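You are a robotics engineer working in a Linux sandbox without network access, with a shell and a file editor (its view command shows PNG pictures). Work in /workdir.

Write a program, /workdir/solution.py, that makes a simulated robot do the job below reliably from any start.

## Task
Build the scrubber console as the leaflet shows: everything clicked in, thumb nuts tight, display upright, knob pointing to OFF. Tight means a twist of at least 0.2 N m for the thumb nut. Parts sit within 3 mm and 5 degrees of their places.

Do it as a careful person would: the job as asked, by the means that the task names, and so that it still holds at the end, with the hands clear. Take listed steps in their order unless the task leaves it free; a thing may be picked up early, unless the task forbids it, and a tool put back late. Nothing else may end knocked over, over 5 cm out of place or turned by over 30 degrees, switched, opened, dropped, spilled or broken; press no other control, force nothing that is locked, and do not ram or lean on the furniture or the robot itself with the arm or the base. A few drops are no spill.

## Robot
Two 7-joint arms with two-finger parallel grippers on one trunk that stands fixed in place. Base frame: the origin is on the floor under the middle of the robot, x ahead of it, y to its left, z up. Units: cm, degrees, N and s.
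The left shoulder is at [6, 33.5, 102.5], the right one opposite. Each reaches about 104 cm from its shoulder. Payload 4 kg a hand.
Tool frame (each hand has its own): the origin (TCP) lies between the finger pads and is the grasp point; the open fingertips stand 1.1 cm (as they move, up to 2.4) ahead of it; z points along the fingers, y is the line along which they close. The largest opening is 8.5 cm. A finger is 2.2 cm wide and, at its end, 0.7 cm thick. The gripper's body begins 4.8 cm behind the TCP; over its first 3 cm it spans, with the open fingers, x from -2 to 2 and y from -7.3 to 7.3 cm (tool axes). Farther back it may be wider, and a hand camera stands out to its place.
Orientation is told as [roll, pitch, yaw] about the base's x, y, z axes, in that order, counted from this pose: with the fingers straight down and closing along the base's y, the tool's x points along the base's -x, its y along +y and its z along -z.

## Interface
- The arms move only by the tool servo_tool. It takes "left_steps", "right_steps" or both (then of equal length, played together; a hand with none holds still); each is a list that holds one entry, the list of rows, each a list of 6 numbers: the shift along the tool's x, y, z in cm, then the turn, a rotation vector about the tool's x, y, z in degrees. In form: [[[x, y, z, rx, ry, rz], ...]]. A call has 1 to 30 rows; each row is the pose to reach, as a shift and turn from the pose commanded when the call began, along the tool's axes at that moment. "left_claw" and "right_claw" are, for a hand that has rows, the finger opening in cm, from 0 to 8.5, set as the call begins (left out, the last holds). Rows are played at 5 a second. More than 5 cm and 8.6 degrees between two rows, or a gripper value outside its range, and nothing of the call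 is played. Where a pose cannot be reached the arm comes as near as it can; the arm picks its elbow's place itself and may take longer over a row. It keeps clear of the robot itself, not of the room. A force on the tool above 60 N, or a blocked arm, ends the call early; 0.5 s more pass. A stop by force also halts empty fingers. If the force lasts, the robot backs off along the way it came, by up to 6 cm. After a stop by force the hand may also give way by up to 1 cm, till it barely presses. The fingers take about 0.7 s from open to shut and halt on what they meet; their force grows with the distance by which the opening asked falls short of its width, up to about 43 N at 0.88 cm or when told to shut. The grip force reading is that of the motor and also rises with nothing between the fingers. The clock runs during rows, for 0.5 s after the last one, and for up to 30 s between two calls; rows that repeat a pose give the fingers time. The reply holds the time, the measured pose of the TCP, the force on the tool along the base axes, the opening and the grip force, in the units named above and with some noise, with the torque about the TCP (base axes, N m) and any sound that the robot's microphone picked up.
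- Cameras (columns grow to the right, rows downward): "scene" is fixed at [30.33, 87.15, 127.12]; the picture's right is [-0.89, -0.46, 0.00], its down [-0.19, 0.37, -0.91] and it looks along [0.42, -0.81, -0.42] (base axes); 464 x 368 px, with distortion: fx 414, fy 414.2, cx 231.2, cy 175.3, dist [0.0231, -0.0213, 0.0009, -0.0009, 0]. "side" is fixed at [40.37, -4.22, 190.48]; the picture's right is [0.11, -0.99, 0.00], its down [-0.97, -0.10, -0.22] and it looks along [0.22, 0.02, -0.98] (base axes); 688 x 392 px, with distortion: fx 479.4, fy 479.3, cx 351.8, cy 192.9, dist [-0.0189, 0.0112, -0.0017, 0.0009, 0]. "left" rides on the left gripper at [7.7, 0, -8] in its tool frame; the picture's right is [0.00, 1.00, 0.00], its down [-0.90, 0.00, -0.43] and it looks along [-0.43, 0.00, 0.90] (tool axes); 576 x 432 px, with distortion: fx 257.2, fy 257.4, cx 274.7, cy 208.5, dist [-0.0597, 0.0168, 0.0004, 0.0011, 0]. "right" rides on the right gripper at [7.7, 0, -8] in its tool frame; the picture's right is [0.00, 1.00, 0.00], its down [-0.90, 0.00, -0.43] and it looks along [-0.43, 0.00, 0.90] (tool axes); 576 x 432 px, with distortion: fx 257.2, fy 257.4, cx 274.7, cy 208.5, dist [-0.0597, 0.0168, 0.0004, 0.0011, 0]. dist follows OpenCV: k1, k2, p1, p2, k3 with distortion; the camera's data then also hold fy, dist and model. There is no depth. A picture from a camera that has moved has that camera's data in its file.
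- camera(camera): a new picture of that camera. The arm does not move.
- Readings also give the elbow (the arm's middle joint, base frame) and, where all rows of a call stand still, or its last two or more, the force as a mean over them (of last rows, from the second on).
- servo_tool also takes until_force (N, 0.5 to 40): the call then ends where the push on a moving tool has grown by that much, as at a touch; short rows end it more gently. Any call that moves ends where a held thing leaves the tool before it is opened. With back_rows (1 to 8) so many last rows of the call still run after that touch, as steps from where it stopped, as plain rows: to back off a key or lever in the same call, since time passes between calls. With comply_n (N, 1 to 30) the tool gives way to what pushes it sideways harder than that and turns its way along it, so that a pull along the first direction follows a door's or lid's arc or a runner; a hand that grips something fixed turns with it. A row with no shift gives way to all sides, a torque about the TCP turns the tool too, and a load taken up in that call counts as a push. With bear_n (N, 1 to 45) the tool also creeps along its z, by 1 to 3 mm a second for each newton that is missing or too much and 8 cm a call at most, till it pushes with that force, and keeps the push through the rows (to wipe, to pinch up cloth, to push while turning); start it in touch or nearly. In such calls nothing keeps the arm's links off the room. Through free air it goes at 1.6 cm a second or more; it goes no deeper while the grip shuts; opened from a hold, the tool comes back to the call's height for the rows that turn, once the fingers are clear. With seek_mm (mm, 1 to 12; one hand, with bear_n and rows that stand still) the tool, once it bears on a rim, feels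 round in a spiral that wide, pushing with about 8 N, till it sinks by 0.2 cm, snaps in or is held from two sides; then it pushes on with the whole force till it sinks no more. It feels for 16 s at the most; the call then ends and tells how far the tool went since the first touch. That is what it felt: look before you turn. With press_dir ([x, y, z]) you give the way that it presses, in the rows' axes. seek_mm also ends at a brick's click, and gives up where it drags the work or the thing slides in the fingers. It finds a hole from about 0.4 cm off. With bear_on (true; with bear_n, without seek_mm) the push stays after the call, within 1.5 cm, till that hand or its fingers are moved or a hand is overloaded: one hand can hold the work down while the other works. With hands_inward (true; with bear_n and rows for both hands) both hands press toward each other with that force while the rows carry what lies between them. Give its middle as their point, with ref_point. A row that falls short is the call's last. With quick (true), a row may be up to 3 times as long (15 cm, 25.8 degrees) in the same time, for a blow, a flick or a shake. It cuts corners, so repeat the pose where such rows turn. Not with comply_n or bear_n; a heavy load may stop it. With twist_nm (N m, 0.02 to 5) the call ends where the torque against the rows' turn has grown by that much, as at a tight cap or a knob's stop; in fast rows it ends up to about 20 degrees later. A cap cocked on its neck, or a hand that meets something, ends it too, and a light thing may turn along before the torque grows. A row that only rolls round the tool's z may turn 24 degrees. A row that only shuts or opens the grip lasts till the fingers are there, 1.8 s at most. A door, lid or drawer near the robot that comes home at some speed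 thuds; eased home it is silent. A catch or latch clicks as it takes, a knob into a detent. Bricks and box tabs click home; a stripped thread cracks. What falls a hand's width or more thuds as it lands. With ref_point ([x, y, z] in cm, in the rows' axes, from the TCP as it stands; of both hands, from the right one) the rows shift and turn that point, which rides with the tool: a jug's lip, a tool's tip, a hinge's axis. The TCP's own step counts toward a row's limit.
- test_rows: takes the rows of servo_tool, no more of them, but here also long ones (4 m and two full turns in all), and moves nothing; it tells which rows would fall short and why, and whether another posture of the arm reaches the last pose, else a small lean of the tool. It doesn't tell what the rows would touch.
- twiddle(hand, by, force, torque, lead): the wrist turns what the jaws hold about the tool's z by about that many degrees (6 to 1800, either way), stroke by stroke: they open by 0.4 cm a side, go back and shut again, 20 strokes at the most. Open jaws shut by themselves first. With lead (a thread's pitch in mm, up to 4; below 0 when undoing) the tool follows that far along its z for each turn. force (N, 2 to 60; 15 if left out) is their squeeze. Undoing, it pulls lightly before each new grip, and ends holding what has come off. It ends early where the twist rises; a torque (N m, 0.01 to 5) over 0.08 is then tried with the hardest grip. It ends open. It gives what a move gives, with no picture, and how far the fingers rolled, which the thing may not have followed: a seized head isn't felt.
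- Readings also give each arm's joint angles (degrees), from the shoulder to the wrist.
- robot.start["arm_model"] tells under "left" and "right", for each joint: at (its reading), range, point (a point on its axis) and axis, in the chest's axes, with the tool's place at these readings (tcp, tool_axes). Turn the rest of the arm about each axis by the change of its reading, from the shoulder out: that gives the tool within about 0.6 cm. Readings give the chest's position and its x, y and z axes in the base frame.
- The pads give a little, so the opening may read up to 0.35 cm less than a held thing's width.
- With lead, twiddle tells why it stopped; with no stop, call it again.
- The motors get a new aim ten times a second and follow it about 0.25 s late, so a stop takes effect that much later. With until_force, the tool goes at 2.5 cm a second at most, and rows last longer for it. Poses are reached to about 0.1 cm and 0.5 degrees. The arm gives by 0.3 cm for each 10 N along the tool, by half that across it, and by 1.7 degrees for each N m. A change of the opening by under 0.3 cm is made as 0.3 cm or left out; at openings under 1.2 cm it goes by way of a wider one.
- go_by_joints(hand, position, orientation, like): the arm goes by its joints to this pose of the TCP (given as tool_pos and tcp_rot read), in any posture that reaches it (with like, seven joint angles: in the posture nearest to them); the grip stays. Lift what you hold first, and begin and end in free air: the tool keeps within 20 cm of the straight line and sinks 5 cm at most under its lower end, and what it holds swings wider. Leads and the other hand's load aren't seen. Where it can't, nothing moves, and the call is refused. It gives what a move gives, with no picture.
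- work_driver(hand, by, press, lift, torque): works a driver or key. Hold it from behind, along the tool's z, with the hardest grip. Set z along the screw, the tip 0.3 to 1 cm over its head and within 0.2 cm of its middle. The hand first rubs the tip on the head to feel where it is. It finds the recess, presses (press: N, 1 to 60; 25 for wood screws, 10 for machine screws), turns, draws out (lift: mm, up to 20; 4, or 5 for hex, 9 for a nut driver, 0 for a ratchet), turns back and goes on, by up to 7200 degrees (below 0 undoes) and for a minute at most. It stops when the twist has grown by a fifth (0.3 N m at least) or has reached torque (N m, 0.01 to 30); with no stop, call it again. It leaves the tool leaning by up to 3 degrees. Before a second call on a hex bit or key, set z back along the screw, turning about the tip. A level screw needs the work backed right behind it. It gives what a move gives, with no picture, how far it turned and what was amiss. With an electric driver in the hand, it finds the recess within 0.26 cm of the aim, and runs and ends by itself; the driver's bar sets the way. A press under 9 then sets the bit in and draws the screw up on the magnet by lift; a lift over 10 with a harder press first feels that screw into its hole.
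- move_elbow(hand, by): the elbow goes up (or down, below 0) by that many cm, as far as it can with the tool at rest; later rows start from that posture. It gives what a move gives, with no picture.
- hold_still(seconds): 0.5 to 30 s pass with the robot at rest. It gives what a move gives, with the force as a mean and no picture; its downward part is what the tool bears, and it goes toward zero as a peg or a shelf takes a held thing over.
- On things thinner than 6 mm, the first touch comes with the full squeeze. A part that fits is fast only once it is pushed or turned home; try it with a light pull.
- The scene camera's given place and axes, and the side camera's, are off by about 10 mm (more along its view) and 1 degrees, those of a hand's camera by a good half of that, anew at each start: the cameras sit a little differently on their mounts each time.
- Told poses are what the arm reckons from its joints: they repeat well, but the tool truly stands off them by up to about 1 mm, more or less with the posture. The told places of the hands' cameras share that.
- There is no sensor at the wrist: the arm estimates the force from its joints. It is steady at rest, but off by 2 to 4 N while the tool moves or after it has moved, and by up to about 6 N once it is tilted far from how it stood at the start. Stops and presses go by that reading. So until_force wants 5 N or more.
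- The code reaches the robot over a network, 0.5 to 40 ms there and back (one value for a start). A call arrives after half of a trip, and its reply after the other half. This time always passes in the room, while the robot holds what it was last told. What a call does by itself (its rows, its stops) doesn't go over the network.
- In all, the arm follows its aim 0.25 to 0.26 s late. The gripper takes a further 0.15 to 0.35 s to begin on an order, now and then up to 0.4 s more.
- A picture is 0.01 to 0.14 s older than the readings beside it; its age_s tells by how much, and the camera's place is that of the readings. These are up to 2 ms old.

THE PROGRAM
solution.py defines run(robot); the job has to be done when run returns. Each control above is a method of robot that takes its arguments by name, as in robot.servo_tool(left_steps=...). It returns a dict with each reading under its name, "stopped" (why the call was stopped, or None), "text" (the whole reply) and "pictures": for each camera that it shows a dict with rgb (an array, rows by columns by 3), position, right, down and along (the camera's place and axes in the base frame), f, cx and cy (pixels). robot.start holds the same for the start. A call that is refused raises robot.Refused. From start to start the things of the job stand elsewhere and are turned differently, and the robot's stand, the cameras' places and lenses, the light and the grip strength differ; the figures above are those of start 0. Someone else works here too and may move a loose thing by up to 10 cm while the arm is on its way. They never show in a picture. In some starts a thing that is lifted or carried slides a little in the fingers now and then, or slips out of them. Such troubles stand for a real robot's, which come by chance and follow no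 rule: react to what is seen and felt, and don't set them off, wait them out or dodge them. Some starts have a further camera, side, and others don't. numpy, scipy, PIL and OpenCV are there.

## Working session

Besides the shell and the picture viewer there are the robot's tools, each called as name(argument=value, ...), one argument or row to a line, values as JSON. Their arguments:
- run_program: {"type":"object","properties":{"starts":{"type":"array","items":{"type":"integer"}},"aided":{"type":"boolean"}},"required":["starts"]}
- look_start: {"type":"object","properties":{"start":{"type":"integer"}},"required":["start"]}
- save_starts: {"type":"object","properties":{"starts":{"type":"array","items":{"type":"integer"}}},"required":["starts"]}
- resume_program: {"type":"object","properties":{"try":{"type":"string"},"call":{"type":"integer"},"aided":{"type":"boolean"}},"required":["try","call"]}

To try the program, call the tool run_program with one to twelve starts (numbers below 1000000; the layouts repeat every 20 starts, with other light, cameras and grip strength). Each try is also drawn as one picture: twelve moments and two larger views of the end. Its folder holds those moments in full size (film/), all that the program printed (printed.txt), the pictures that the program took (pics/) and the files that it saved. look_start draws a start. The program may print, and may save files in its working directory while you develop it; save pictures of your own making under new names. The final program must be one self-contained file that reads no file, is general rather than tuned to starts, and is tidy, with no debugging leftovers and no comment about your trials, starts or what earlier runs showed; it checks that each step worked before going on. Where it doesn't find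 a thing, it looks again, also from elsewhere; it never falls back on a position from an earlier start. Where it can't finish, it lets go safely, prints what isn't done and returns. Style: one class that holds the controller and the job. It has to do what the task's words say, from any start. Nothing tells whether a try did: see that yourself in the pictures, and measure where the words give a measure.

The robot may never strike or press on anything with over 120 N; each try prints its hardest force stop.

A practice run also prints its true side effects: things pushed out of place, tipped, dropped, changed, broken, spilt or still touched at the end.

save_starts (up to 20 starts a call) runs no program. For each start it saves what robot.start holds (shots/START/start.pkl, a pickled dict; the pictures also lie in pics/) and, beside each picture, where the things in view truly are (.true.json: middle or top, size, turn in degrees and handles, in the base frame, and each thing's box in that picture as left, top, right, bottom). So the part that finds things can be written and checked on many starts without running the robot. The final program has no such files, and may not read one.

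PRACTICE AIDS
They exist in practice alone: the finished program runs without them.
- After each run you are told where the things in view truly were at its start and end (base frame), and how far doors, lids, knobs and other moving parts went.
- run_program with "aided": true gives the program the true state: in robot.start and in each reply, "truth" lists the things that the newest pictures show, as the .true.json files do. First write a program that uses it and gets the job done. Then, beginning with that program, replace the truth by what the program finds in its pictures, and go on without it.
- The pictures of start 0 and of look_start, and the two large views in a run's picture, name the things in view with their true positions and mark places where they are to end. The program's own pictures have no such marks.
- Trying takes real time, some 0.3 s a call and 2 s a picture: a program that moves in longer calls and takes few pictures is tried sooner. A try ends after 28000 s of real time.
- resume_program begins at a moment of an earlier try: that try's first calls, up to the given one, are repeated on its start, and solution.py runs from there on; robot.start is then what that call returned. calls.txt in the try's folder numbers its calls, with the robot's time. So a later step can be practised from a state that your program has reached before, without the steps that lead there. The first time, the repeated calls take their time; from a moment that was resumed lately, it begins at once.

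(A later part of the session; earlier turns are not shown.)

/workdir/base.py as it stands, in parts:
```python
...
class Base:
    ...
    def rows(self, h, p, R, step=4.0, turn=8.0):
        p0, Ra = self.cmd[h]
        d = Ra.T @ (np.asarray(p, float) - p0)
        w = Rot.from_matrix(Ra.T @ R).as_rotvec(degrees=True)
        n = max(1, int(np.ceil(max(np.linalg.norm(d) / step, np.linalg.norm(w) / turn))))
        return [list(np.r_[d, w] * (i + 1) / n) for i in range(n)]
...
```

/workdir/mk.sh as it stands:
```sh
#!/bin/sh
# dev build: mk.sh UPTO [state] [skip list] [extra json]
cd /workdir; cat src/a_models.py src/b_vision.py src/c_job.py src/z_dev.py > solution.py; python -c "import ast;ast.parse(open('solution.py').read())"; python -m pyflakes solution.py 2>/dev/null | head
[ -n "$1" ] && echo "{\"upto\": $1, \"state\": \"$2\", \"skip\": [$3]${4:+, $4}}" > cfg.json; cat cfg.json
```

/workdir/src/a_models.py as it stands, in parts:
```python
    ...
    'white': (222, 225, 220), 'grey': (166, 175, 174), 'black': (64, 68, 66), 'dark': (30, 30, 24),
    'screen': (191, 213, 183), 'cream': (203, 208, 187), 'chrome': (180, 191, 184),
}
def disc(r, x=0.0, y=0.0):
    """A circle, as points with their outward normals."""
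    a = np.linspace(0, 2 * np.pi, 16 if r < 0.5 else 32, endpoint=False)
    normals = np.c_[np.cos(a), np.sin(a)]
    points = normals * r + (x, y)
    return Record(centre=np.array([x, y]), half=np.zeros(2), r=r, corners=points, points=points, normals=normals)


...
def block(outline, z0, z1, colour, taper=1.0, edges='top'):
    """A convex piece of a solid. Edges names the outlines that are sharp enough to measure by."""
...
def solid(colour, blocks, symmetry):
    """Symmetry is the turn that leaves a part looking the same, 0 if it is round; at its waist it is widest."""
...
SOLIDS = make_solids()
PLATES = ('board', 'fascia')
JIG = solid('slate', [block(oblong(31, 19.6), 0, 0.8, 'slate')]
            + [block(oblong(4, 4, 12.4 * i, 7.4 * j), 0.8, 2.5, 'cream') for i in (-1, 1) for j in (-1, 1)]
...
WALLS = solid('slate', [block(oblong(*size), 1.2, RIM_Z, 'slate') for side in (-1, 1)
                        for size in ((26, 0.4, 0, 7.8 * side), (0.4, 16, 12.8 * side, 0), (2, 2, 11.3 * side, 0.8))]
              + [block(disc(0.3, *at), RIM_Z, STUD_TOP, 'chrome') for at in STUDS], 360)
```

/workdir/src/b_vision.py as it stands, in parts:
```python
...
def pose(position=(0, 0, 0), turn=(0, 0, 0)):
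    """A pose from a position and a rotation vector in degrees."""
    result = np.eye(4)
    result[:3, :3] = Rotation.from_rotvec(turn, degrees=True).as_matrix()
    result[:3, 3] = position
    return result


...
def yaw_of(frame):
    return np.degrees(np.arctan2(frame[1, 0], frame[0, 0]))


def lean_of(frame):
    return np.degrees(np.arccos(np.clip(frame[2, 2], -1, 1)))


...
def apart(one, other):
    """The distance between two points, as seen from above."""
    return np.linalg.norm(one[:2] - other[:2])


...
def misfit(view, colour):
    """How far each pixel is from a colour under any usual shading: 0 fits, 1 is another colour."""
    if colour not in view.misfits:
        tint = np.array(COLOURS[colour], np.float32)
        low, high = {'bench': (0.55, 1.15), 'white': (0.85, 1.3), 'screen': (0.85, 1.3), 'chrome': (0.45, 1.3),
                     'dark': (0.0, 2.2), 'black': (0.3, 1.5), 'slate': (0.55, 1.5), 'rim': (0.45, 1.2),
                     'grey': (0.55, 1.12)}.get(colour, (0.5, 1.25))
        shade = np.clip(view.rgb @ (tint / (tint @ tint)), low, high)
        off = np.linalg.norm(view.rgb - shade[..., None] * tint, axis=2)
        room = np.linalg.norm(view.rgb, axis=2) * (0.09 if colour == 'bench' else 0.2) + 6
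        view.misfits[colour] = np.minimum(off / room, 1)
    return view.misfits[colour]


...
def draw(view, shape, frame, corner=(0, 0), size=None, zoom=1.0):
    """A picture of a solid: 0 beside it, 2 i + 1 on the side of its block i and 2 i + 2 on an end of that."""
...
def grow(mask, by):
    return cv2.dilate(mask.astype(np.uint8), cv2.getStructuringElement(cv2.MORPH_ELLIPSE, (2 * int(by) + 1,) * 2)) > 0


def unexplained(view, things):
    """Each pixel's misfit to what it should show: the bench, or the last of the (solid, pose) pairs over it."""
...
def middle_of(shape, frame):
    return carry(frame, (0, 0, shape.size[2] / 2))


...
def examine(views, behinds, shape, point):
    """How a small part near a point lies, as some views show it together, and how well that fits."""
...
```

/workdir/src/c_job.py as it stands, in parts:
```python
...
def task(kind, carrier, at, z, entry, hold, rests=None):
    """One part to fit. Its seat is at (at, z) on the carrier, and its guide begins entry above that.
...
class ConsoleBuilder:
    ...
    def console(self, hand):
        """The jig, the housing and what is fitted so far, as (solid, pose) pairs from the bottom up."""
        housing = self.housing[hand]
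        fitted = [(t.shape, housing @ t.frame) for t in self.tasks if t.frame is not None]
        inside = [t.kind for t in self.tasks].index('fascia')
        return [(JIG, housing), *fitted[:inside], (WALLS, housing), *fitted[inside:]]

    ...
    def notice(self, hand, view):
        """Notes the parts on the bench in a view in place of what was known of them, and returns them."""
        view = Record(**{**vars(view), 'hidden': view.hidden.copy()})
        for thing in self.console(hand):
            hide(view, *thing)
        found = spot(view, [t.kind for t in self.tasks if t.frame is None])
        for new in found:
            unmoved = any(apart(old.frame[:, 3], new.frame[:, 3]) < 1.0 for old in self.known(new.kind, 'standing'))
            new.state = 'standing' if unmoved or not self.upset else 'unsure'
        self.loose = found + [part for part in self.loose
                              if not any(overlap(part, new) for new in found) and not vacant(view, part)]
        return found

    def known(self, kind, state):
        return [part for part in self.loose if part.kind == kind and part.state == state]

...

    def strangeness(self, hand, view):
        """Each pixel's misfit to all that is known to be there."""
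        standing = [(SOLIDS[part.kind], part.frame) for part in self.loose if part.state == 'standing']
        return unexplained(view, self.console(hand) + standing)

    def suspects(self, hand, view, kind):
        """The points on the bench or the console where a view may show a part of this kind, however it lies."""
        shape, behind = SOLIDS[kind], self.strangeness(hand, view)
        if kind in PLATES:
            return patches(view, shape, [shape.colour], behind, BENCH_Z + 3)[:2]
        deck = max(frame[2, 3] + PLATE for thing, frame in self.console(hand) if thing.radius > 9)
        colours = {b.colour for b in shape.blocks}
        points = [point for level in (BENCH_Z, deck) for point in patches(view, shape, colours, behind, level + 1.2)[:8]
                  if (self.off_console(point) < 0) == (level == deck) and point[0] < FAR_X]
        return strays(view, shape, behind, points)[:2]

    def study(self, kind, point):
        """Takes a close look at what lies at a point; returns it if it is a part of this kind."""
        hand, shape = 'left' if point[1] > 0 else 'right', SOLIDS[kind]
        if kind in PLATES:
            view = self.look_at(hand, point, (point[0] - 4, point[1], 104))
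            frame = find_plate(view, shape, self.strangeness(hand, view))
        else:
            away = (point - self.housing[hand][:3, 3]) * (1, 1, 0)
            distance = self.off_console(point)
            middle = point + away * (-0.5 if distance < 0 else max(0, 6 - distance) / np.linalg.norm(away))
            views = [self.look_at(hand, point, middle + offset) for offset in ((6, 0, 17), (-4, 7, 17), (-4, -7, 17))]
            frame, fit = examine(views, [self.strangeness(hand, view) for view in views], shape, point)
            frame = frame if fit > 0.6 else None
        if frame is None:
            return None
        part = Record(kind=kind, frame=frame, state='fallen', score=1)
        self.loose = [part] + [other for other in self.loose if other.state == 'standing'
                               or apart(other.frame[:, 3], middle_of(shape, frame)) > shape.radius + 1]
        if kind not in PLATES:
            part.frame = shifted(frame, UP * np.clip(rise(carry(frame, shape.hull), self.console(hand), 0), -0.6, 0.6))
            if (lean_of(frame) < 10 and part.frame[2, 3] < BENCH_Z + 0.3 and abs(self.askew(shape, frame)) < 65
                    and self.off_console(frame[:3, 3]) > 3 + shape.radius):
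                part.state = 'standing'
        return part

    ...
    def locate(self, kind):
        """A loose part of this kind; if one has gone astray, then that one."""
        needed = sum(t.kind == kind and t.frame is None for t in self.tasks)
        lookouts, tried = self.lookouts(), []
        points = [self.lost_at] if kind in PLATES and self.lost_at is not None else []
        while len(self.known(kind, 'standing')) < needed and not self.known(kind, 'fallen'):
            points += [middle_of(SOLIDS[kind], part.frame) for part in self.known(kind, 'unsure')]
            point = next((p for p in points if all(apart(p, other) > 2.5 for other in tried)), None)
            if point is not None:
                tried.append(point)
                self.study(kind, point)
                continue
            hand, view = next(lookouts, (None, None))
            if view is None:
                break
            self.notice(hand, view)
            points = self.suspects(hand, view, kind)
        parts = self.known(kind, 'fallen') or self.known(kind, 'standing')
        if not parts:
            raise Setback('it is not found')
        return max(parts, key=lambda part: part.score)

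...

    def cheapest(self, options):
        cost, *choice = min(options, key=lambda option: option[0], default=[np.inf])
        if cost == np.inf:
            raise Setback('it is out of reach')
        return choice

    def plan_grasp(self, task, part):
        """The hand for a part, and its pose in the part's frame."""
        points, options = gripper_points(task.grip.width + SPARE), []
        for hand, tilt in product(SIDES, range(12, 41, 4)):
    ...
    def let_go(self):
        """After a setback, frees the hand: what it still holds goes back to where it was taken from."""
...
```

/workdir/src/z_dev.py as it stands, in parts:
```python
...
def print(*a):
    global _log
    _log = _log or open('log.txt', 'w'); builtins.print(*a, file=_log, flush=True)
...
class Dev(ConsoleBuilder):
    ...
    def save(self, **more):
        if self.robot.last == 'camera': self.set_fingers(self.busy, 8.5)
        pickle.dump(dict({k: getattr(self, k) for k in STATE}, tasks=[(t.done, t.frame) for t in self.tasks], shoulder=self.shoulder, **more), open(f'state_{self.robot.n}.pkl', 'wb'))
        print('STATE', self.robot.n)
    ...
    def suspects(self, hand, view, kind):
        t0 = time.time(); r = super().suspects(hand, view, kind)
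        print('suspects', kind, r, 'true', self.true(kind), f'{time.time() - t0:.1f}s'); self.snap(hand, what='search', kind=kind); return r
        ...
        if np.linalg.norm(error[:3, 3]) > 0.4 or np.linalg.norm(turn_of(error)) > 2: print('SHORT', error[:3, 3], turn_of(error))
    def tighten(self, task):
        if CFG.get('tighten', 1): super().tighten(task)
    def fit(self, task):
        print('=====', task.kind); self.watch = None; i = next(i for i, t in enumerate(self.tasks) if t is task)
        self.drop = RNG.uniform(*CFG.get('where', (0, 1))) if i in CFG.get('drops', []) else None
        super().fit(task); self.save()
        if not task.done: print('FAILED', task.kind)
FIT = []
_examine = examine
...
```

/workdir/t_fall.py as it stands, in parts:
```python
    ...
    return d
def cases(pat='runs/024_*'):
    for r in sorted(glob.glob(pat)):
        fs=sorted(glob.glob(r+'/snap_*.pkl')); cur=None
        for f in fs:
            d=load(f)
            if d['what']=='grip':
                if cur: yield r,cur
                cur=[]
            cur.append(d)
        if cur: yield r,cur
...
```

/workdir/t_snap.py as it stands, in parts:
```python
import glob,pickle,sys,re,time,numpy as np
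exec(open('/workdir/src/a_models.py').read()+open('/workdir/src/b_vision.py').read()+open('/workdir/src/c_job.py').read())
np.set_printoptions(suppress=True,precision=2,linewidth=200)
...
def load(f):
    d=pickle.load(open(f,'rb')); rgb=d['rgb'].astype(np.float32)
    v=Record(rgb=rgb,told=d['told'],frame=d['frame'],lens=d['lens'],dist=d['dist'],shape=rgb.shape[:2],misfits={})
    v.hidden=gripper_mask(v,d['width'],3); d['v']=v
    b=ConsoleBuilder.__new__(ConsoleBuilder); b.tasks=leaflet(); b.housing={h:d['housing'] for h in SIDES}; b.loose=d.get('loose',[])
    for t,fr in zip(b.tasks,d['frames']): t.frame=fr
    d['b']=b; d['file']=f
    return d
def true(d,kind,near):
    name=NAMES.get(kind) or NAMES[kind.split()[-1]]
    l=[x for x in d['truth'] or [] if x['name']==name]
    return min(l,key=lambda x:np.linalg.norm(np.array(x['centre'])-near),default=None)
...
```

View /workdir/v/a.png

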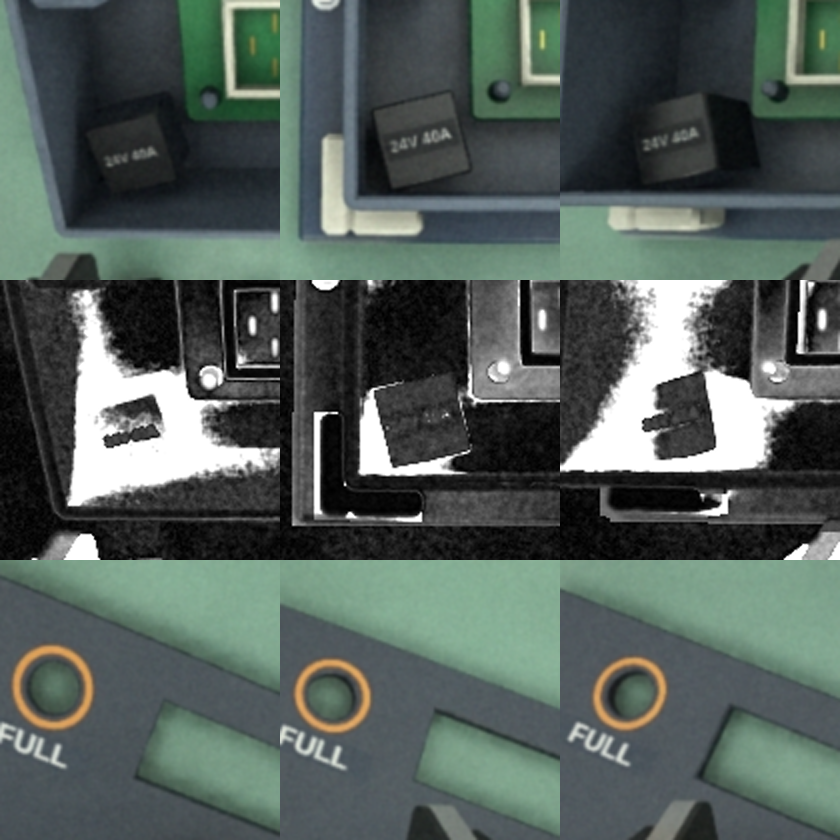

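```bash
cd /workdir; cat t_fall.py | head -40; cat > t1.py <<'E'
exec(open('/workdir/t_snap.py').read())
def stats(px):
    px=px.reshape(-1,3); n=px.sum(1); out=[]
    for lo,hi in ((0,70),(70,120),(120,170),(170,230),(230,330)):
        s=px[(n>=lo)&(n<hi)]
        if len(s)>30:
            c=(s[:,2]-s[:,0])/s.mean(1); g=(s[:,1]-(s[:,0]+s[:,2])/2)/s.mean(1); out.append(f'{lo:3d}: b{np.median(c):.2f}({np.subtract(*np.percentile(c,[84,16]))/2:.2f}) g{np.median(g):.2f}')
    return ' | '.join(out)
for r in sorted(glob.glob('runs/024_*')):
    for f in sorted(glob.glob(r+'/snap_*.pkl')):
        d=pickle.load(open(f,'rb'))
        if d.get('kind')=='relay' and d['what']=='near':
            d=load(f); v=d['v']; t=true(d,'relay',np.array(d['at'][0]))
            if not t: continue
            m=draw(v,solid('black',[block(disc(0.9),-0.9,0.9,'black')],0),pose(t['centre']))>0
            w=~grow(draw(v,WALLS,d['housing'])==0,1)&(v.hidden==0)
            print(r[9:],t['centre'],'\n   relay',stats(v.rgb[m]),'\n   walls',stats(v.rgb[w])); break
E
python t1.py
```

```text
import pickle,glob,sys
exec(open('/workdir/t_common.py').read()); exec(open('/workdir/src/c_job.py').read())
np.set_printoptions(suppress=True,precision=2,linewidth=200)
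T=leaflet()
def load(f):
    d=pickle.load(open(f,'rb')); rgb=d['rgb'].astype(np.float32)
    v=Record(rgb=rgb,told=d['told'],frame=d['frame'],lens=d['lens'],dist=d['dist'],shape=rgb.shape[:2],misfits={})
    v.hidden=gripper_mask(v,d['width'],3); d['v']=v
    H=d['housing']; on=lambda c:[(t.shape,H@fr) for t,fr in zip(T,d['frames']) if fr is not None and c(t)]
    d['things']=[(JIG,H)]+on(lambda t:t.kind=='board' or t.carrier=='board')+[(WALLS,H)]+on(lambda t:t.kind=='fascia' or t.carrier=='fascia')
    return d
def cases(pat='runs/024_*'):
    for r in sorted(glob.glob(pat)):
        fs=sorted(glob.glob(r+'/snap_*.pkl')); cur=None
        for f in fs:
            d=load(f)
            if d['what']=='grip':
                if cur: yield r,cur
                cur=[]
            cur.append(d)
        if cur: yield r,cur
NAMES = {'board': 'relay board', 'fascia': 'console fascia', 'relay': 'plug-in relay', 'fuse': 'cartridge fuse', 'nut': 'thumb nut', 'lens': 'signal lens', 'display': 'hour display', 'button': 'push button', 'knob': 'water knob', 'stop button': 'stop button'}
def true(d,kind,near):
    name = NAMES.get(kind) or NAMES[kind.split()[-1]]
    l=sorted([x for x in d['truth'] if x['name']==name],key=lambda x:np.linalg.norm(np.array(x['centre'])-near))
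    return l[0] if l else None
if __name__=='__main__':
  for r,c in cases(sys.argv[1] if len(sys.argv)>1 else 'runs/024_*'):
    kind=c[0]['kind']; sh=SOLIDS[kind]
    if len(c)<4 or sh.radius>6: continue
    ds=c[1:]; ts=[true(d,kind,np.array(ds[-1]['at'][0])) for d in ds]; t=ts[-1]
    if t is None: continue
    keep=[d for d,q in zip(ds,ts) if q and np.linalg.norm(np.array(q['centre'])-t['centre'])<0.15]
    if len(keep)<2: print('moving',kind); continue
    if 'Fascia' or 1:
        for d in keep:
            if int(r.split('start')[-1])%2: d['things']=[x for x in d['things'] if x[0] is not SOLIDS['fascia']]
            else: d['things']=[x for x in d['things'] if x[0] is not SOLIDS['board']]
    B=[unexplained(d['v'],d['things']) for d in keep]
    t0=time.time(); fr,fit,ways=examine([d['v'] for d in keep],B,sh,np.array(t['centre'])+(0.5,-0.4,0.6))
start15 [72.6, 10.6, 76.6] 
   relay 170: b0.02(0.00) g0.04 
   walls  70: b0.30(0.02) g0.02 | 120: b0.27(0.02) g0.02 | 170: b0.26(0.01) g0.03 | 230: b0.25(0.03) g0.02
start2 [61.2, 6.9, 75.3] 
   relay 170: b0.04(0.01) g0.03 | 230: b0.01(0.02) g0.03 
   walls   0: b0.19(0.07) g0.01 |  70: b0.13(0.13) g0.02 | 120: b0.15(0.44) g0.02 | 170: b0.16(0.04) g0.02 | 230: b0.18(0.06) g0.04
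start3 [58.1, 16.0, 75.4] 
   relay 170: b0.03(0.01) g0.03 
   walls 120: b0.24(0.07) g0.36 | 170: b0.24(0.06) g0.05 | 230: b0.25(0.02) g0.04
start4 [68.3, 9.2, 81.9] 
   relay 170: b0.03(0.01) g0.03 | 230: b0.01(0.01) g0.03 
   walls   0: b0.43(0.11) g-0.05 |  70: b0.30(0.05) g0.00 | 120: b0.18(0.08) g0.02 | 170: b0.15(0.03) g0.02 | 230: b0.15(0.02) g0.02
start5 [76.5, 5.8, 78.5] 
   relay 170: b0.04(0.01) g0.03 | 230: b0.02(0.01) g0.03 
   walls   0: b0.49(0.04) g-0.00 |  70: b0.34(0.04) g0.01 | 120: b0.30(0.02) g0.01 | 170: b0.28(0.02) g0.02 | 230: b0.22(0.03) g0.02
start6 [62.9, 8.8, 75.3] 
   relay 170: b0.03(0.02) g0.03 | 230: b0.02(0.01) g0.03 
   walls 120: b-0.55(0.42) g0.15 | 170: b0.15(0.07) g0.03 | 230: b0.16(0.05) g0.03
start7 [73.3, 7.0, 78.5] 
   relay 170: b0.04(0.01) g0.03 | 230: b0.02(0.01) g0.03 
   walls  70: b0.31(0.02) g0.01 | 120: b0.28(0.02) g0.01 | 170: b0.27(0.01) g0.02 | 230: b0.23(0.03) g0.02
start8 [56.2, 11.3, 75.3] 
   relay 170: b0.04(0.01) g0.03 | 230: b0.01(0.01) g0.03 
   walls 120: b0.20(0.08) g0.05 | 170: b0.27(0.02) g0.04 | 230: b0.27(0.01) g0.05
```

```bash
cd /workdir; python - <<'E'
a=open('src/a_models.py').read()
a=a.replace("""'screen': (191, 213, 183), 'cream': (203, 208, 187), 'chrome': (180, 191, 184),""","""'screen': (191, 213, 183), 'cream': (203, 208, 187), 'chrome': (180, 191, 184), 'steel': (62, 72, 80),""")
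i=a.index('JIG = solid(')
a=a[:i]+a[i:].replace("'slate'","'steel'")
open('src/a_models.py','w').write(a)
b=open('src/b_vision.py').read()
b=b.replace("""'grey': (0.55, 1.12)}.get(colour, (0.5, 1.25))""","""'grey': (0.55, 1.12), 'steel': (0.25, 1.9)}.get(colour, (0.5, 1.25))""")
b=b.replace("""(0.09 if colour == 'bench' else 0.2) + 6""","""{'bench': 0.09, 'steel': 0.06}.get(colour, 0.2) + 6""")
open('src/b_vision.py','w').write(b)
E
cat > t1.py <<'E'
exec(open('/workdir/t_snap.py').read())
L=[load(f) for f in sorted(glob.glob('runs/025_start1/snap_0[5-9]*.pkl'))]
S=[d for d in L if d['what']=='search'][:2]; rows=[]
for d in S:
    v=d['v']; B=d['b'].strangeness(d['hand'],v); gain=np.clip(B-misfit(v,'black'),0,1)
    rows.append(np.hstack([v.rgb[:,:,::-1],np.dstack([B,gain,gain])*255]))
    print(d['b'].suspects(d['hand'],v,'relay'),[(p.kind,p.state) for p in d['loose'] if p.kind=='fascia'])
cv2.imwrite('v/a.png',np.vstack(rows))
S=[d for d in L if d['what']=='study' and abs(d['point'][0]-70.19)<0.1]
fr,fit=examine([d['v'] for d in S],[d['b'].strangeness(d['hand'],d['v']) for d in S],SOLIDS['relay'],S[0]['point']); print(middle_of(SOLIDS['relay'],fr),yaw_of(fr),lean_of(fr),fit)
E
python t1.py
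```

```text
[array([70.45, 10.39, 77.72]), array([86.22, 36.77, 75.2 ])] [('fascia', 'unsure')]
[array([76.05, 23.1 , 75.2 ])] [('fascia', 'unsure')]
[70.18 10.63 76.73] 100.0 0.0 0.47656277[ WARN:0@2.182] global loadsave.cpp:1063 imwrite_ Unsupported depth image for selected encoder is fallbacked to CV_8U.
```

View /workdir/v/a.png

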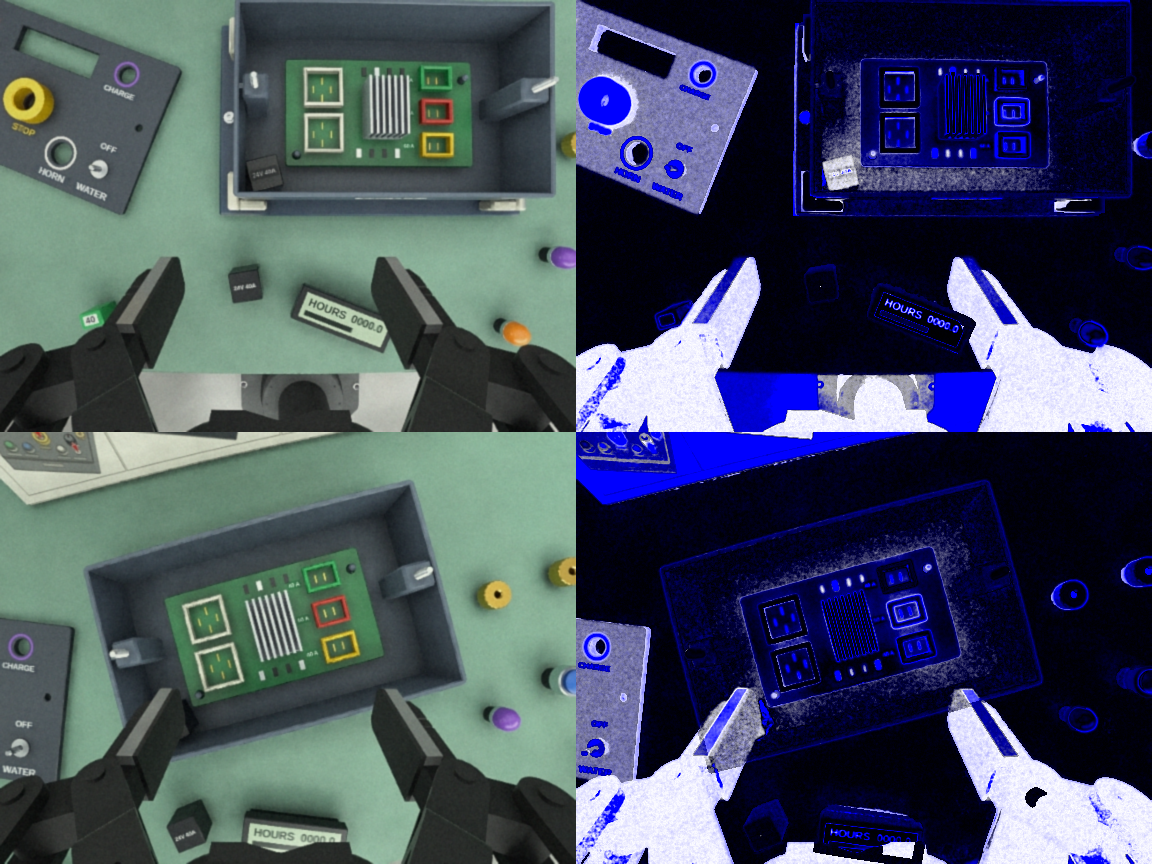

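```bash
cd /workdir; python - <<'E'
a=open('src/a_models.py').read()
a=a.replace("'steel': (62, 72, 80)","'steel': (64, 72, 79)")
open('src/a_models.py','w').write(a)
c=open('src/c_job.py').read()
def rep(a,b_):
    global c
    assert c.count(a)==1,(c.count(a),a); c=c.replace(a,b_)
rep('''            unmoved = any(apart(old.frame[:, 3], new.frame[:, 3]) < 1.0 for old in self.known(new.kind, 'standing'))
''','''            near = 0.8 + 0.15 * SOLIDS[new.kind].radius
            unmoved = any(apart(old.frame[:, 3], new.frame[:, 3]) < near for old in self.known(new.kind, 'standing'))
''')
rep('''    def strangeness(self, hand, view):
        """Each pixel's misfit to all that is known to be there."""
        standing = [(SOLIDS[part.kind], part.frame) for part in self.loose if part.state == 'standing']
        return unexplained(view, self.console(hand) + standing)
''','''    def astray(self, kind):
        """Whether a part of this kind is neither fitted nor known to stand on the bench."""
        return len(self.known(kind, 'standing')) < sum(t.kind == kind and t.frame is None for t in self.tasks)

    def strangeness(self, hand, view, kind):
        """Each pixel's misfit to all that is accounted for while a part of this kind is sought."""
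        parts = [part for part in self.loose if part.state == 'standing' or (part.kind != kind and self.astray(part.kind))]
        return unexplained(view, self.console(hand) + [(SOLIDS[part.kind], part.frame) for part in parts])
''')
c=c.replace("self.strangeness(hand, view)","self.strangeness(hand, view, kind)")
rep('''        needed = sum(t.kind == kind and t.frame is None for t in self.tasks)
''','')
rep("while len(self.known(kind, 'standing')) < needed and not","while self.astray(kind) and not")
rep("fit > 0.6 else None","fit > 0.4 else None")
open('src/c_job.py','w').write(c)
z=open('src/z_dev.py').read()
z=z.replace('''    def tighten(self, task):''','''    def cheapest(self, options):
        try: return super().cheapest(options)
        except Setback as e: raise Abort(e)
    def locate(self, kind):
        try: return super().locate(kind)
        except Setback as e:
            if 'not found' in str(e): raise Abort(e)
            raise
    def tighten(self, task):''').replace('''        super().fit(task); self.save()
''','''        try: super().fit(task)
        except Abort as e:
            print('ABORT', e); self.let_go(); task.frame = task.frame if task.frame is not None else pose((30, 0, -30))
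        self.save()
''').replace('FIT = []','class Abort(Exception): pass\nFIT = []')
open('src/z_dev.py','w').write(z)
E
./mk.sh 17 "" "" '"tighten":0,"drops":[0,1,3,4,6,7,9,11,12,15,16],"where":[0,1]'
```

```text
{"upto": 17, "state": "", "skip": [], "tighten":0,"drops":[0,1,3,4,6,7,9,11,12,15,16],"where":[0,1]}
```

run_program(
  starts=[2,3,11,12,13,18],
  aided=true,
)

```text
start 2: the program ran to its end; ended at 4181 s after 2346 calls; force stops 0; side effects: none; picture: runs/026_start2/film.png
truly, at the start (base frame, cm): relay board middle [88.0, -31.3, 75.2], turned -65.0 degrees; console fascia middle [72.9, 35.6, 75.0], turned -91.0 degrees; plug-in relay middle [59.2, 14.0, 75.3], turned -102.0 degrees; plug-in relay middle [54.0, 8.3, 75.3], turned -91.0 degrees; cartridge fuse middle [54.7, 25.7, 75.2], turned -95.0 degrees; cartridge fuse middle [55.3, 30.3, 75.2], turned -64.0 degrees; cartridge fuse middle [55.4, 20.6, 75.2], turned -61.0 degrees; thumb nut middle [75.2, -24.6, 74.7], turned -92.0 degrees; thumb nut middle [65.2, -28.2, 74.7], turned -61.0 degrees; push button middle [54.7, -23.8, 75.2], turned -124.0 degrees; push button middle [63.0, -22.9, 75.2], turned -58.0 degrees; push button middle [60.9, -37.0, 75.2], turned -66.0 degrees; signal lens middle [55.9, -14.8, 75.3], turned -111.0 degrees; signal lens middle [63.4, -10.9, 75.3], turned -98.0 degrees; stop button middle [74.6, -39.6, 76.0], turned -70.0 degrees; hour display middle [60.3, 1.6, 75.0], turned -68.0 degrees
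truly, at the end (base frame, cm): relay board middle [75.9, -0.1, 77.1], turned -90.0 degrees; console fascia middle [75.9, -0.1, 81.0], turned -90.0 degrees; plug-in relay middle [59.2, 14.0, 75.3], turned -102.0 degrees; plug-in relay middle [64.0, 7.8, 75.3], turned -95.0 degrees; cartridge fuse middle [79.0, -5.1, 77.6], turned -90.0 degrees; cartridge fuse middle [75.9, -5.1, 77.6], turned -90.0 degrees; cartridge fuse middle [61.8, 37.8, 75.2], turned -52.0 degrees; thumb nut middle [76.7, -11.4, 81.9], turned -82.0 degrees; thumb nut middle [76.8, 11.2, 81.9], turned 161.0 degrees; push button middle [71.4, 9.1, 80.6], turned -84.0 degrees; push button middle [71.4, 4.5, 80.6], turned -38.0 degrees; push button middle [67.0, -54.2, 75.5], turned 70.0 degrees; signal lens middle [81.3, 7.9, 80.7], turned -92.0 degrees; signal lens middle [81.3, -8.1, 80.7], turned -126.0 degrees; stop button middle [75.1, -0.1, 81.8], turned -116.0 degrees; hour display middle [60.2, 1.5, 75.0], turned -69.0 degrees

start 3: the program ran to its end; ended at 2004 s after 1094 calls; force stops 0; side effects: none; picture: runs/026_start3/film.png
truly, at the start (base frame, cm): relay board middle [82.8, -29.7, 75.2], turned -79.0 degrees; console fascia middle [80.9, 33.8, 75.0], turned -103.0 degrees; plug-in relay middle [60.2, 11.2, 75.3], turned -96.0 degrees; plug-in relay middle [62.0, 18.6, 75.3], turned -96.0 degrees; cartridge fuse middle [63.1, 30.7, 75.2], turned -99.0 degrees; cartridge fuse middle [65.5, 44.5, 75.2], turned -122.0 degrees; cartridge fuse middle [55.6, 27.0, 75.2], turned -55.0 degrees; thumb nut middle [65.7, -22.2, 74.7], turned -56.0 degrees; thumb nut middle [67.0, -29.9, 74.7], turned -68.0 degrees; push button middle [54.2, -21.8,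 75.2], turned -68.0 degrees; push button middle [53.4, -14.6, 75.2], turned -84.0 degrees; push button middle [60.6, -35.6, 75.2], turned -121.0 degrees; signal lens middle [60.1, -17.0, 75.3], turned -64.0 degrees; signal lens middle [52.7, -2.8, 75.3], turned -87.0 degrees; stop button middle [70.4, -42.4, 76.0], turned -109.0 degrees; hour display middle [60.2, -0.3, 75.0], turned -92.0 degrees
truly, at the end (base frame, cm): relay board middle [76.0, 0.0, 77.1], turned -90.0 degrees; console fascia middle [75.9, 0.0, 81.0], turned -90.0 degrees; plug-in relay middle [73.7, 8.0, 78.3], turned -101.0 degrees; plug-in relay middle [62.0, 18.6, 75.3], turned -96.0 degrees; cartridge fuse middle [79.1, -5.0, 77.6], turned -90.0 degrees; cartridge fuse middle [76.0, -5.0, 77.6], turned -90.0 degrees; cartridge fuse middle [72.9, -5.0, 77.6], turned 90.0 degrees; thumb nut middle [76.8, -11.3, 81.9], turned -45.0 degrees; thumb nut middle [76.8, 11.3, 81.9], turned -49.0 degrees; push button middle [71.4, 9.2, 80.6], turned -38.0 degrees; push button middle [71.4, 4.6, 80.6], turned -70.0 degrees; push button middle [61.6, -30.5, 75.4], turned -154.0 degrees; signal lens middle [81.3, 8.0, 80.7], turned -44.0 degrees; signal lens middle [64.9, -2.2, 75.1], turned 11.0 degrees; stop button middle [75.1, 0.0, 81.8], turned -65.0 degrees; hour display middle [80.9, 0.0, 80.6], turned -90.0 degrees

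start 11: the program ran to its end; ended at 1614 s after 877 calls; force stops 0; side effects: none; picture: runs/026_start11/film.png
truly, at the start (base frame, cm): relay board middle [85.8, -29.0, 75.2], turned -81.0 degrees; console fascia middle [80.2, 35.8, 75.0], turned -111.0 degrees; plug-in relay middle [61.2, 8.8, 75.3], turned -106.0 degrees; plug-in relay middle [56.0, 14.1, 75.3], turned -71.0 degrees; cartridge fuse middle [56.3, 26.2, 75.2], turned -70.0 degrees; cartridge fuse middle [64.0, 33.9, 75.2], turned -80.0 degrees; cartridge fuse middle [64.4, 20.9, 75.2], turned -89.0 degrees; thumb nut middle [74.4, -22.3, 74.7], turned -67.0 degrees; thumb nut middle [69.8, -29.3, 74.7], turned -115.0 degrees; push button middle [53.7, -25.8, 75.2], turned -89.0 degrees; push button middle [54.9, -17.3, 75.2], turned -52.0 degrees; push button middle [73.9, -41.5, 75.2], turned -55.0 degrees; signal lens middle [67.2, -22.3, 75.3], turned -74.0 degrees; signal lens middle [61.1, -17.4, 75.3], turned -60.0 degrees; stop button middle [74.7, -34.9, 76.0], turned -99.0 degrees; hour display middle [55.9, -3.2, 75.0], turned -93.0 degrees
truly, at the end (base frame, cm): relay board middle [76.0, 0.0, 77.1], turned -90.0 degrees; console fascia middle [76.0, 0.1, 81.0], turned -90.0 degrees; plug-in relay middle [78.1, 5.4, 77.7], turned -90.0 degrees; plug-in relay middle [73.9, 5.4, 77.7], turned -90.0 degrees; cartridge fuse middle [79.0, -5.0, 77.6], turned -90.0 degrees; cartridge fuse middle [75.9, -5.0, 77.6], turned -90.0 degrees; cartridge fuse middle [72.8, -5.0, 77.6], turned 90.0 degrees; thumb nut middle [76.8, -11.3, 81.9], turned -58.0 degrees; thumb nut middle [76.8, 11.3, 81.9], turned -147.0 degrees; push button middle [71.5, 9.3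, 80.6], turned -58.0 degrees; push button middle [71.5, 4.7, 80.6], turned -42.0 degrees; push button middle [71.5, -4.5, 80.6], turned 124.0 degrees; signal lens middle [81.4, 8.1, 80.7], turned -54.0 degrees; signal lens middle [81.4, -7.9, 80.7], turned 123.0 degrees; stop button middle [75.2, 0.1, 81.8], turned 109.0 degrees; hour display middle [55.9, -3.2, 75.0], turned -93.0 degrees

start 12: the program ran to its end; ended at 2484 s after 1342 calls; force stops 0; side effects: none; picture: runs/026_start12/film.png
truly, at the start (base frame, cm): relay board middle [89.2, -32.7, 75.2], turned -83.0 degrees; console fascia middle [79.4, 35.2, 75.0], turned -107.0 degrees; plug-in relay middle [56.5, 12.1, 75.3], turned -92.0 degrees; plug-in relay middle [59.3, 18.8, 75.3], turned -105.0 degrees; cartridge fuse middle [57.8, 31.9, 75.2], turned -63.0 degrees; cartridge fuse middle [63.4, 36.3, 75.2], turned -76.0 degrees; cartridge fuse middle [65.6, 25.3, 75.2], turned -90.0 degrees; thumb nut middle [76.6, -19.9, 74.7], turned -87.0 degrees; thumb nut middle [75.3, -28.6, 74.7], turned -118.0 degrees; push button middle [58.0, -31.1, 75.2], turned -66.0 degrees; push button middle [67.5, -22.3, 75.2], turned -100.0 degrees; push button middle [68.8, -28.7, 75.2], turned -72.0 degrees; signal lens middle [56.1, -18.0, 75.3], turned -108.0 degrees; signal lens middle [62.1, -10.5, 75.3], turned -109.0 degrees; stop button middle [70.0, -41.6, 76.0], turned -80.0 degrees; hour display middle [59.6, 0.2, 75.0], turned -53.0 degrees
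truly, at the end (base frame, cm): relay board middle [76.0, 0.0, 77.1], turned -90.0 degrees; console fascia middle [76.0, 0.0, 81.0], turned -90.0 degrees; plug-in relay middle [73.2, 10.6, 76.5], turned -76.0 degrees; plug-in relay middle [59.3, 18.8, 75.3], turned -105.0 degrees; cartridge fuse middle [79.0, -5.0, 77.6], turned -90.0 degrees; cartridge fuse middle [75.9, -5.0, 77.6], turned 90.0 degrees; cartridge fuse middle [61.1, 50.5, 75.3], turned -119.0 degrees; thumb nut middle [76.8, 11.3, 81.9], turned -43.0 degrees; thumb nut middle [76.7, -11.3, 81.9], turned -99.0 degrees; push button middle [71.5, 9.2, 80.6], turned -26.0 degrees; push button middle [71.5, 4.6, 80.6], turned -67.0 degrees; push button middle [71.5, -4.6, 80.6], turned -43.0 degrees; signal lens middle [81.4, 8.0, 80.7], turned -77.0 degrees; signal lens middle [81.4, -8.0, 80.7], turned -124.0 degrees; stop button middle [75.2, 0.0, 81.8], turned -43.0 degrees; hour display middle [81.0, 0.0, 80.6], turned -90.0 degrees

start 13: the program ran to its end; ended at 1240 s after 710 calls; force stops 0; side effects: none; picture: runs/026_start13/film.png
truly, at the start (base frame, cm): relay board middle [82.1, -32.5, 75.2], turned -125.0 degrees; console fascia middle [83.9, 31.1, 75.0], turned -102.0 degrees; plug-in relay middle [66.2, 22.5, 75.3], turned -100.0 degrees; plug-in relay middle [56.4, 8.9, 75.3], turned -120.0 degrees; cartridge fuse middle [53.5, 25.5, 75.2], turned -74.0 degrees; cartridge fuse middle [58.0, 37.1, 75.2], turned -101.0 degrees; cartridge fuse middle [59.0, 19.0, 75.2], turned -132.0 degrees; thumb nut middle [68.9, -23.2, 74.7], turned -92.0 degrees; thumb nut middle [68.4, -27.7, 74.7], turned -99.0 degrees; push button middle [54.5, -19.4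, 75.2], turned -115.0 degrees; push button middle [62.3, -22.9, 75.2], turned -106.0 degrees; push button middle [56.8, -32.3, 75.2], turned -106.0 degrees; signal lens middle [53.7, -10.7, 75.3], turned -63.0 degrees; signal lens middle [71.1, -18.3, 75.3], turned -98.0 degrees; stop button middle [68.2, -37.4, 76.0], turned -54.0 degrees; hour display middle [61.1, -0.9, 75.0], turned -95.0 degrees
truly, at the end (base frame, cm): relay board middle [75.9, 0.0, 77.1], turned -90.0 degrees; console fascia middle [75.9, 0.1, 81.0], turned -90.0 degrees; plug-in relay middle [73.8, 5.4, 77.7], turned -90.0 degrees; plug-in relay middle [78.0, 5.4, 77.7], turned -91.0 degrees; cartridge fuse middle [79.0, -5.0, 77.6], turned -90.0 degrees; cartridge fuse middle [75.9, -5.0, 77.6], turned -90.0 degrees; cartridge fuse middle [72.8, -5.0, 77.6], turned -90.0 degrees; thumb nut middle [76.7, -11.3, 81.9], turned -112.0 degrees; thumb nut middle [76.8, 11.3, 81.9], turned -164.0 degrees; push button middle [71.4, 9.3, 80.6], turned -95.0 degrees; push button middle [71.4, 4.7, 80.6], turned -87.0 degrees; push button middle [71.4, -4.5, 80.6], turned 38.0 degrees; signal lens middle [81.3, 8.1, 80.7], turned -44.0 degrees; signal lens middle [81.3, -7.9, 80.7], turned -170.0 degrees; stop button middle [75.1, 0.1, 81.8], turned -24.0 degrees; hour display middle [80.9, 0.1, 80.6], turned -90.0 degrees

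start 18: the program ran to its end; ended at 2330 s after 1312 calls; force stops 0; side effects: wj co fuse yellow on the floor; picture: runs/026_start18/film.png
truly, at the start (base frame, cm): relay board middle [86.9, -32.2, 75.2], turned -74.0 degrees; console fascia middle [77.7, 33.6, 75.0], turned -92.0 degrees; plug-in relay middle [56.5, 10.4, 75.3], turned -102.0 degrees; plug-in relay middle [62.4, 10.4, 75.3], turned -113.0 degrees; cartridge fuse middle [59.0, 19.2, 75.2], turned -95.0 degrees; cartridge fuse middle [61.9, 41.3, 75.2], turned -85.0 degrees; cartridge fuse middle [54.2, 19.9, 75.2], turned -118.0 degrees; thumb nut middle [74.1, -27.0, 74.7], turned -109.0 degrees; thumb nut middle [66.5, -32.7, 74.7], turned -121.0 degrees; push button middle [53.4, -27.0, 75.2], turned -82.0 degrees; push button middle [61.0, -29.5, 75.2], turned -83.0 degrees; push button middle [73.0, -34.4, 75.2], turned -101.0 degrees; signal lens middle [54.3, -7.7, 75.3], turned -107.0 degrees; signal lens middle [61.0, -9.5, 75.3], turned -121.0 degrees; stop button middle [71.4, -43.4, 76.0], turned -58.0 degrees; hour display middle [56.4, 1.4, 75.0], turned -66.0 degrees
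truly, at the end (base frame, cm): relay board middle [75.9, 0.0, 77.1], turned -90.0 degrees; console fascia middle [75.9, -0.1, 81.0], turned -90.0 degrees; plug-in relay middle [56.5, 10.4, 75.3], turned -102.0 degrees; plug-in relay middle [73.8, 5.4, 77.7], turned -90.0 degrees; cartridge fuse middle [79.0, -5.0, 77.6], turned -90.0 degrees; cartridge fuse middle [75.9, -5.0, 77.6], turned 90.0 degrees; cartridge fuse middle [51.7, 107.1, 0.7], turned 148.0 degrees; thumb nut middle [76.8, -11.3, 81.9], turned -100.0 degrees; thumb nut middle [76.8, 11.3, 81.9], turned -147.0 degrees; push button middle [71.4, 9.1, 80.6], turned -52.0 degrees; push button middle [71.4, 4.5, 80.6], turned -52.0 degrees; push button middle [71.4, -4.7, 80.6], turned -58.0 degrees; signal lens middle [81.3, 7.9, 80.7], turned -87.0 degrees; signal lens middle [76.0, -6.1, 81.9], turned 19.0 degrees; stop button middle [75.1, -0.1, 81.8], turned -95.0 degrees; hour display middle [63.8, 1.6, 75.0], turned -83.0 degrees
```

```bash
cd /workdir; for r in 2 3 11 12 13 18; do echo "--- $r"; grep -h '^=====\|^DROPPED\|^FAILED\|^ABORT\|^The \|^rescue' runs/026_start$r/log.txt | python -c "
import sys,re
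cur=None;out=[]
for l in sys.stdin:
    l=l.strip()
    if l.startswith('====='): out.append([l[6:]])
    elif l.startswith('rescue'): out[-1].append('R')
    elif l.startswith('DROPPED'): out[-1].append('D')
    elif 'on purpose' in l: pass
    else: out[-1].append(re.sub(r'The [a-z ]*: ','',l)[:22])
print('; '.join(o[0]+':'+','.join(o[1:]) for o in out if len(o)>1))"; done
```

```text
--- 2
board:D; relay:D,R,the fingers did not ge,R,the fingers did not ge,R,the fingers did not ge,R,the fingers met someth,R,the fingers met someth,FAILED relay; relay:R,the fingers met someth,R,the fingers met someth,R,the fingers met someth,R,the fingers met someth,R,the fingers met someth,R,the fingers met someth,FAILED relay; yellow fuse:D,R,R,it is not where it was,it is not where it was,it is not where it was,it is not where it was,it is not where it was,FAILED yellow fuse; red fuse:D; fascia:D; nut:D,R,R; purple lens:D,R,R; display:R,the fingers did not ge,R,the fingers did not ge,R,the fingers did not ge,R,the fingers did not ge,R,the fingers did not ge,R,the fingers did not ge,FAILED display; white button:D,R,R,R,R,R,R,R,R,R,R,it is not where it was,R,R,R,R,R,R,R,R,R,R,it is not where it was,R,R,R,R,R,R,R,R,R,R,it is not where it was,R,R,R,R,R,R,R,R,R,R,it is not where it was,R,R,R,R,R,R,R,R,R,R,it is not where it was,FAILED white button; knob:D; stop button:D,R,R
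--- 3
board:D; relay:the fingers did not ge,D,R,the fingers did not ge,R,the fingers did not ge,R,the fingers did not ge,R,the fingers did not ge,FAILED relay; relay:R,the fingers did not ge,R,the fingers did not ge,R,the fingers did not ge,R,the fingers did not ge,R,the fingers did not ge,R,the fingers did not ge,FAILED relay; yellow fuse:D,R; red fuse:D; fascia:D; nut:D,R; purple lens:D,R,the fingers did not ge,R,the fingers did not ge,R,the fingers did not ge,R,the fingers did not ge,R,the fingers did not ge,FAILED purple lens; display:R,D,R,R; white button:D,R,the fingers did not ge,R,the fingers did not ge,R,the fingers did not ge,R,the fingers did not ge,R,the fingers did not ge,FAILED white button; blue button:it does not go into it,it does not go into it,it does not go into it,it does not go into it; knob:D; stop button:D,R
--- 11
board:D,the fingers did not ge; relay:D; relay:R,R,it does not go into it; yellow fuse:D,R,R,R; red fuse:D; fascia:D; nut:D,R; purple lens:D,R,R; display:the fingers did not ge,the fingers did not ge,the fingers did not ge,the fingers did not ge,the fingers did not ge,the fingers did not ge,FAILED display; white button:D,R; knob:D; stop button:D,R,R
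--- 12
board:D; relay:D,R,it does not go into it,it does not go into it,it does not go into it,it does not go into it,it has slipped out of ,FAILED relay; yellow fuse:D,R,it does not go into it,it does not go into it,it does not go into it,it does not go into it,it does not go into it,FAILED yellow fuse; red fuse:D,it does not go into it,R,R,it has slipped out of ,R,it has slipped out of ; fascia:D,it has slipped out of ; nut:D,R; purple lens:D,R; display:D,R; white button:D,R,R; knob:D; stop button:D
--- 13
board:D; relay:D; yellow fuse:D,R; red fuse:D; fascia:D; nut:D,R; nut:the fingers met someth; purple lens:R,D,R; display:R,D; white button:D,R,R; knob:D,R; stop button:D
--- 18
board:D; relay:D,R,it does not go into it,R,the fingers did not ge,R,the fingers did not ge,R,the fingers did not ge,R,the fingers did not ge,FAILED relay; relay:R,the fingers did not ge,R,the fingers did not ge,R,the fingers did not ge,R,the fingers did not ge,R,the fingers did not ge; yellow fuse:D,R,it is not where it was,it is not where it was,it is not where it was,it is not where it was,it is not where it was,FAILED yellow fuse; red fuse:D,R; fascia:D; nut:D,R; purple lens:D,R,the fingers met someth,R,the fingers met someth,ABORT it is out of rea,FAILED purple lens; display:D,ABORT it is out of rea,FAILED display; white button:D,R; knob:D; stop button:D,R
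```

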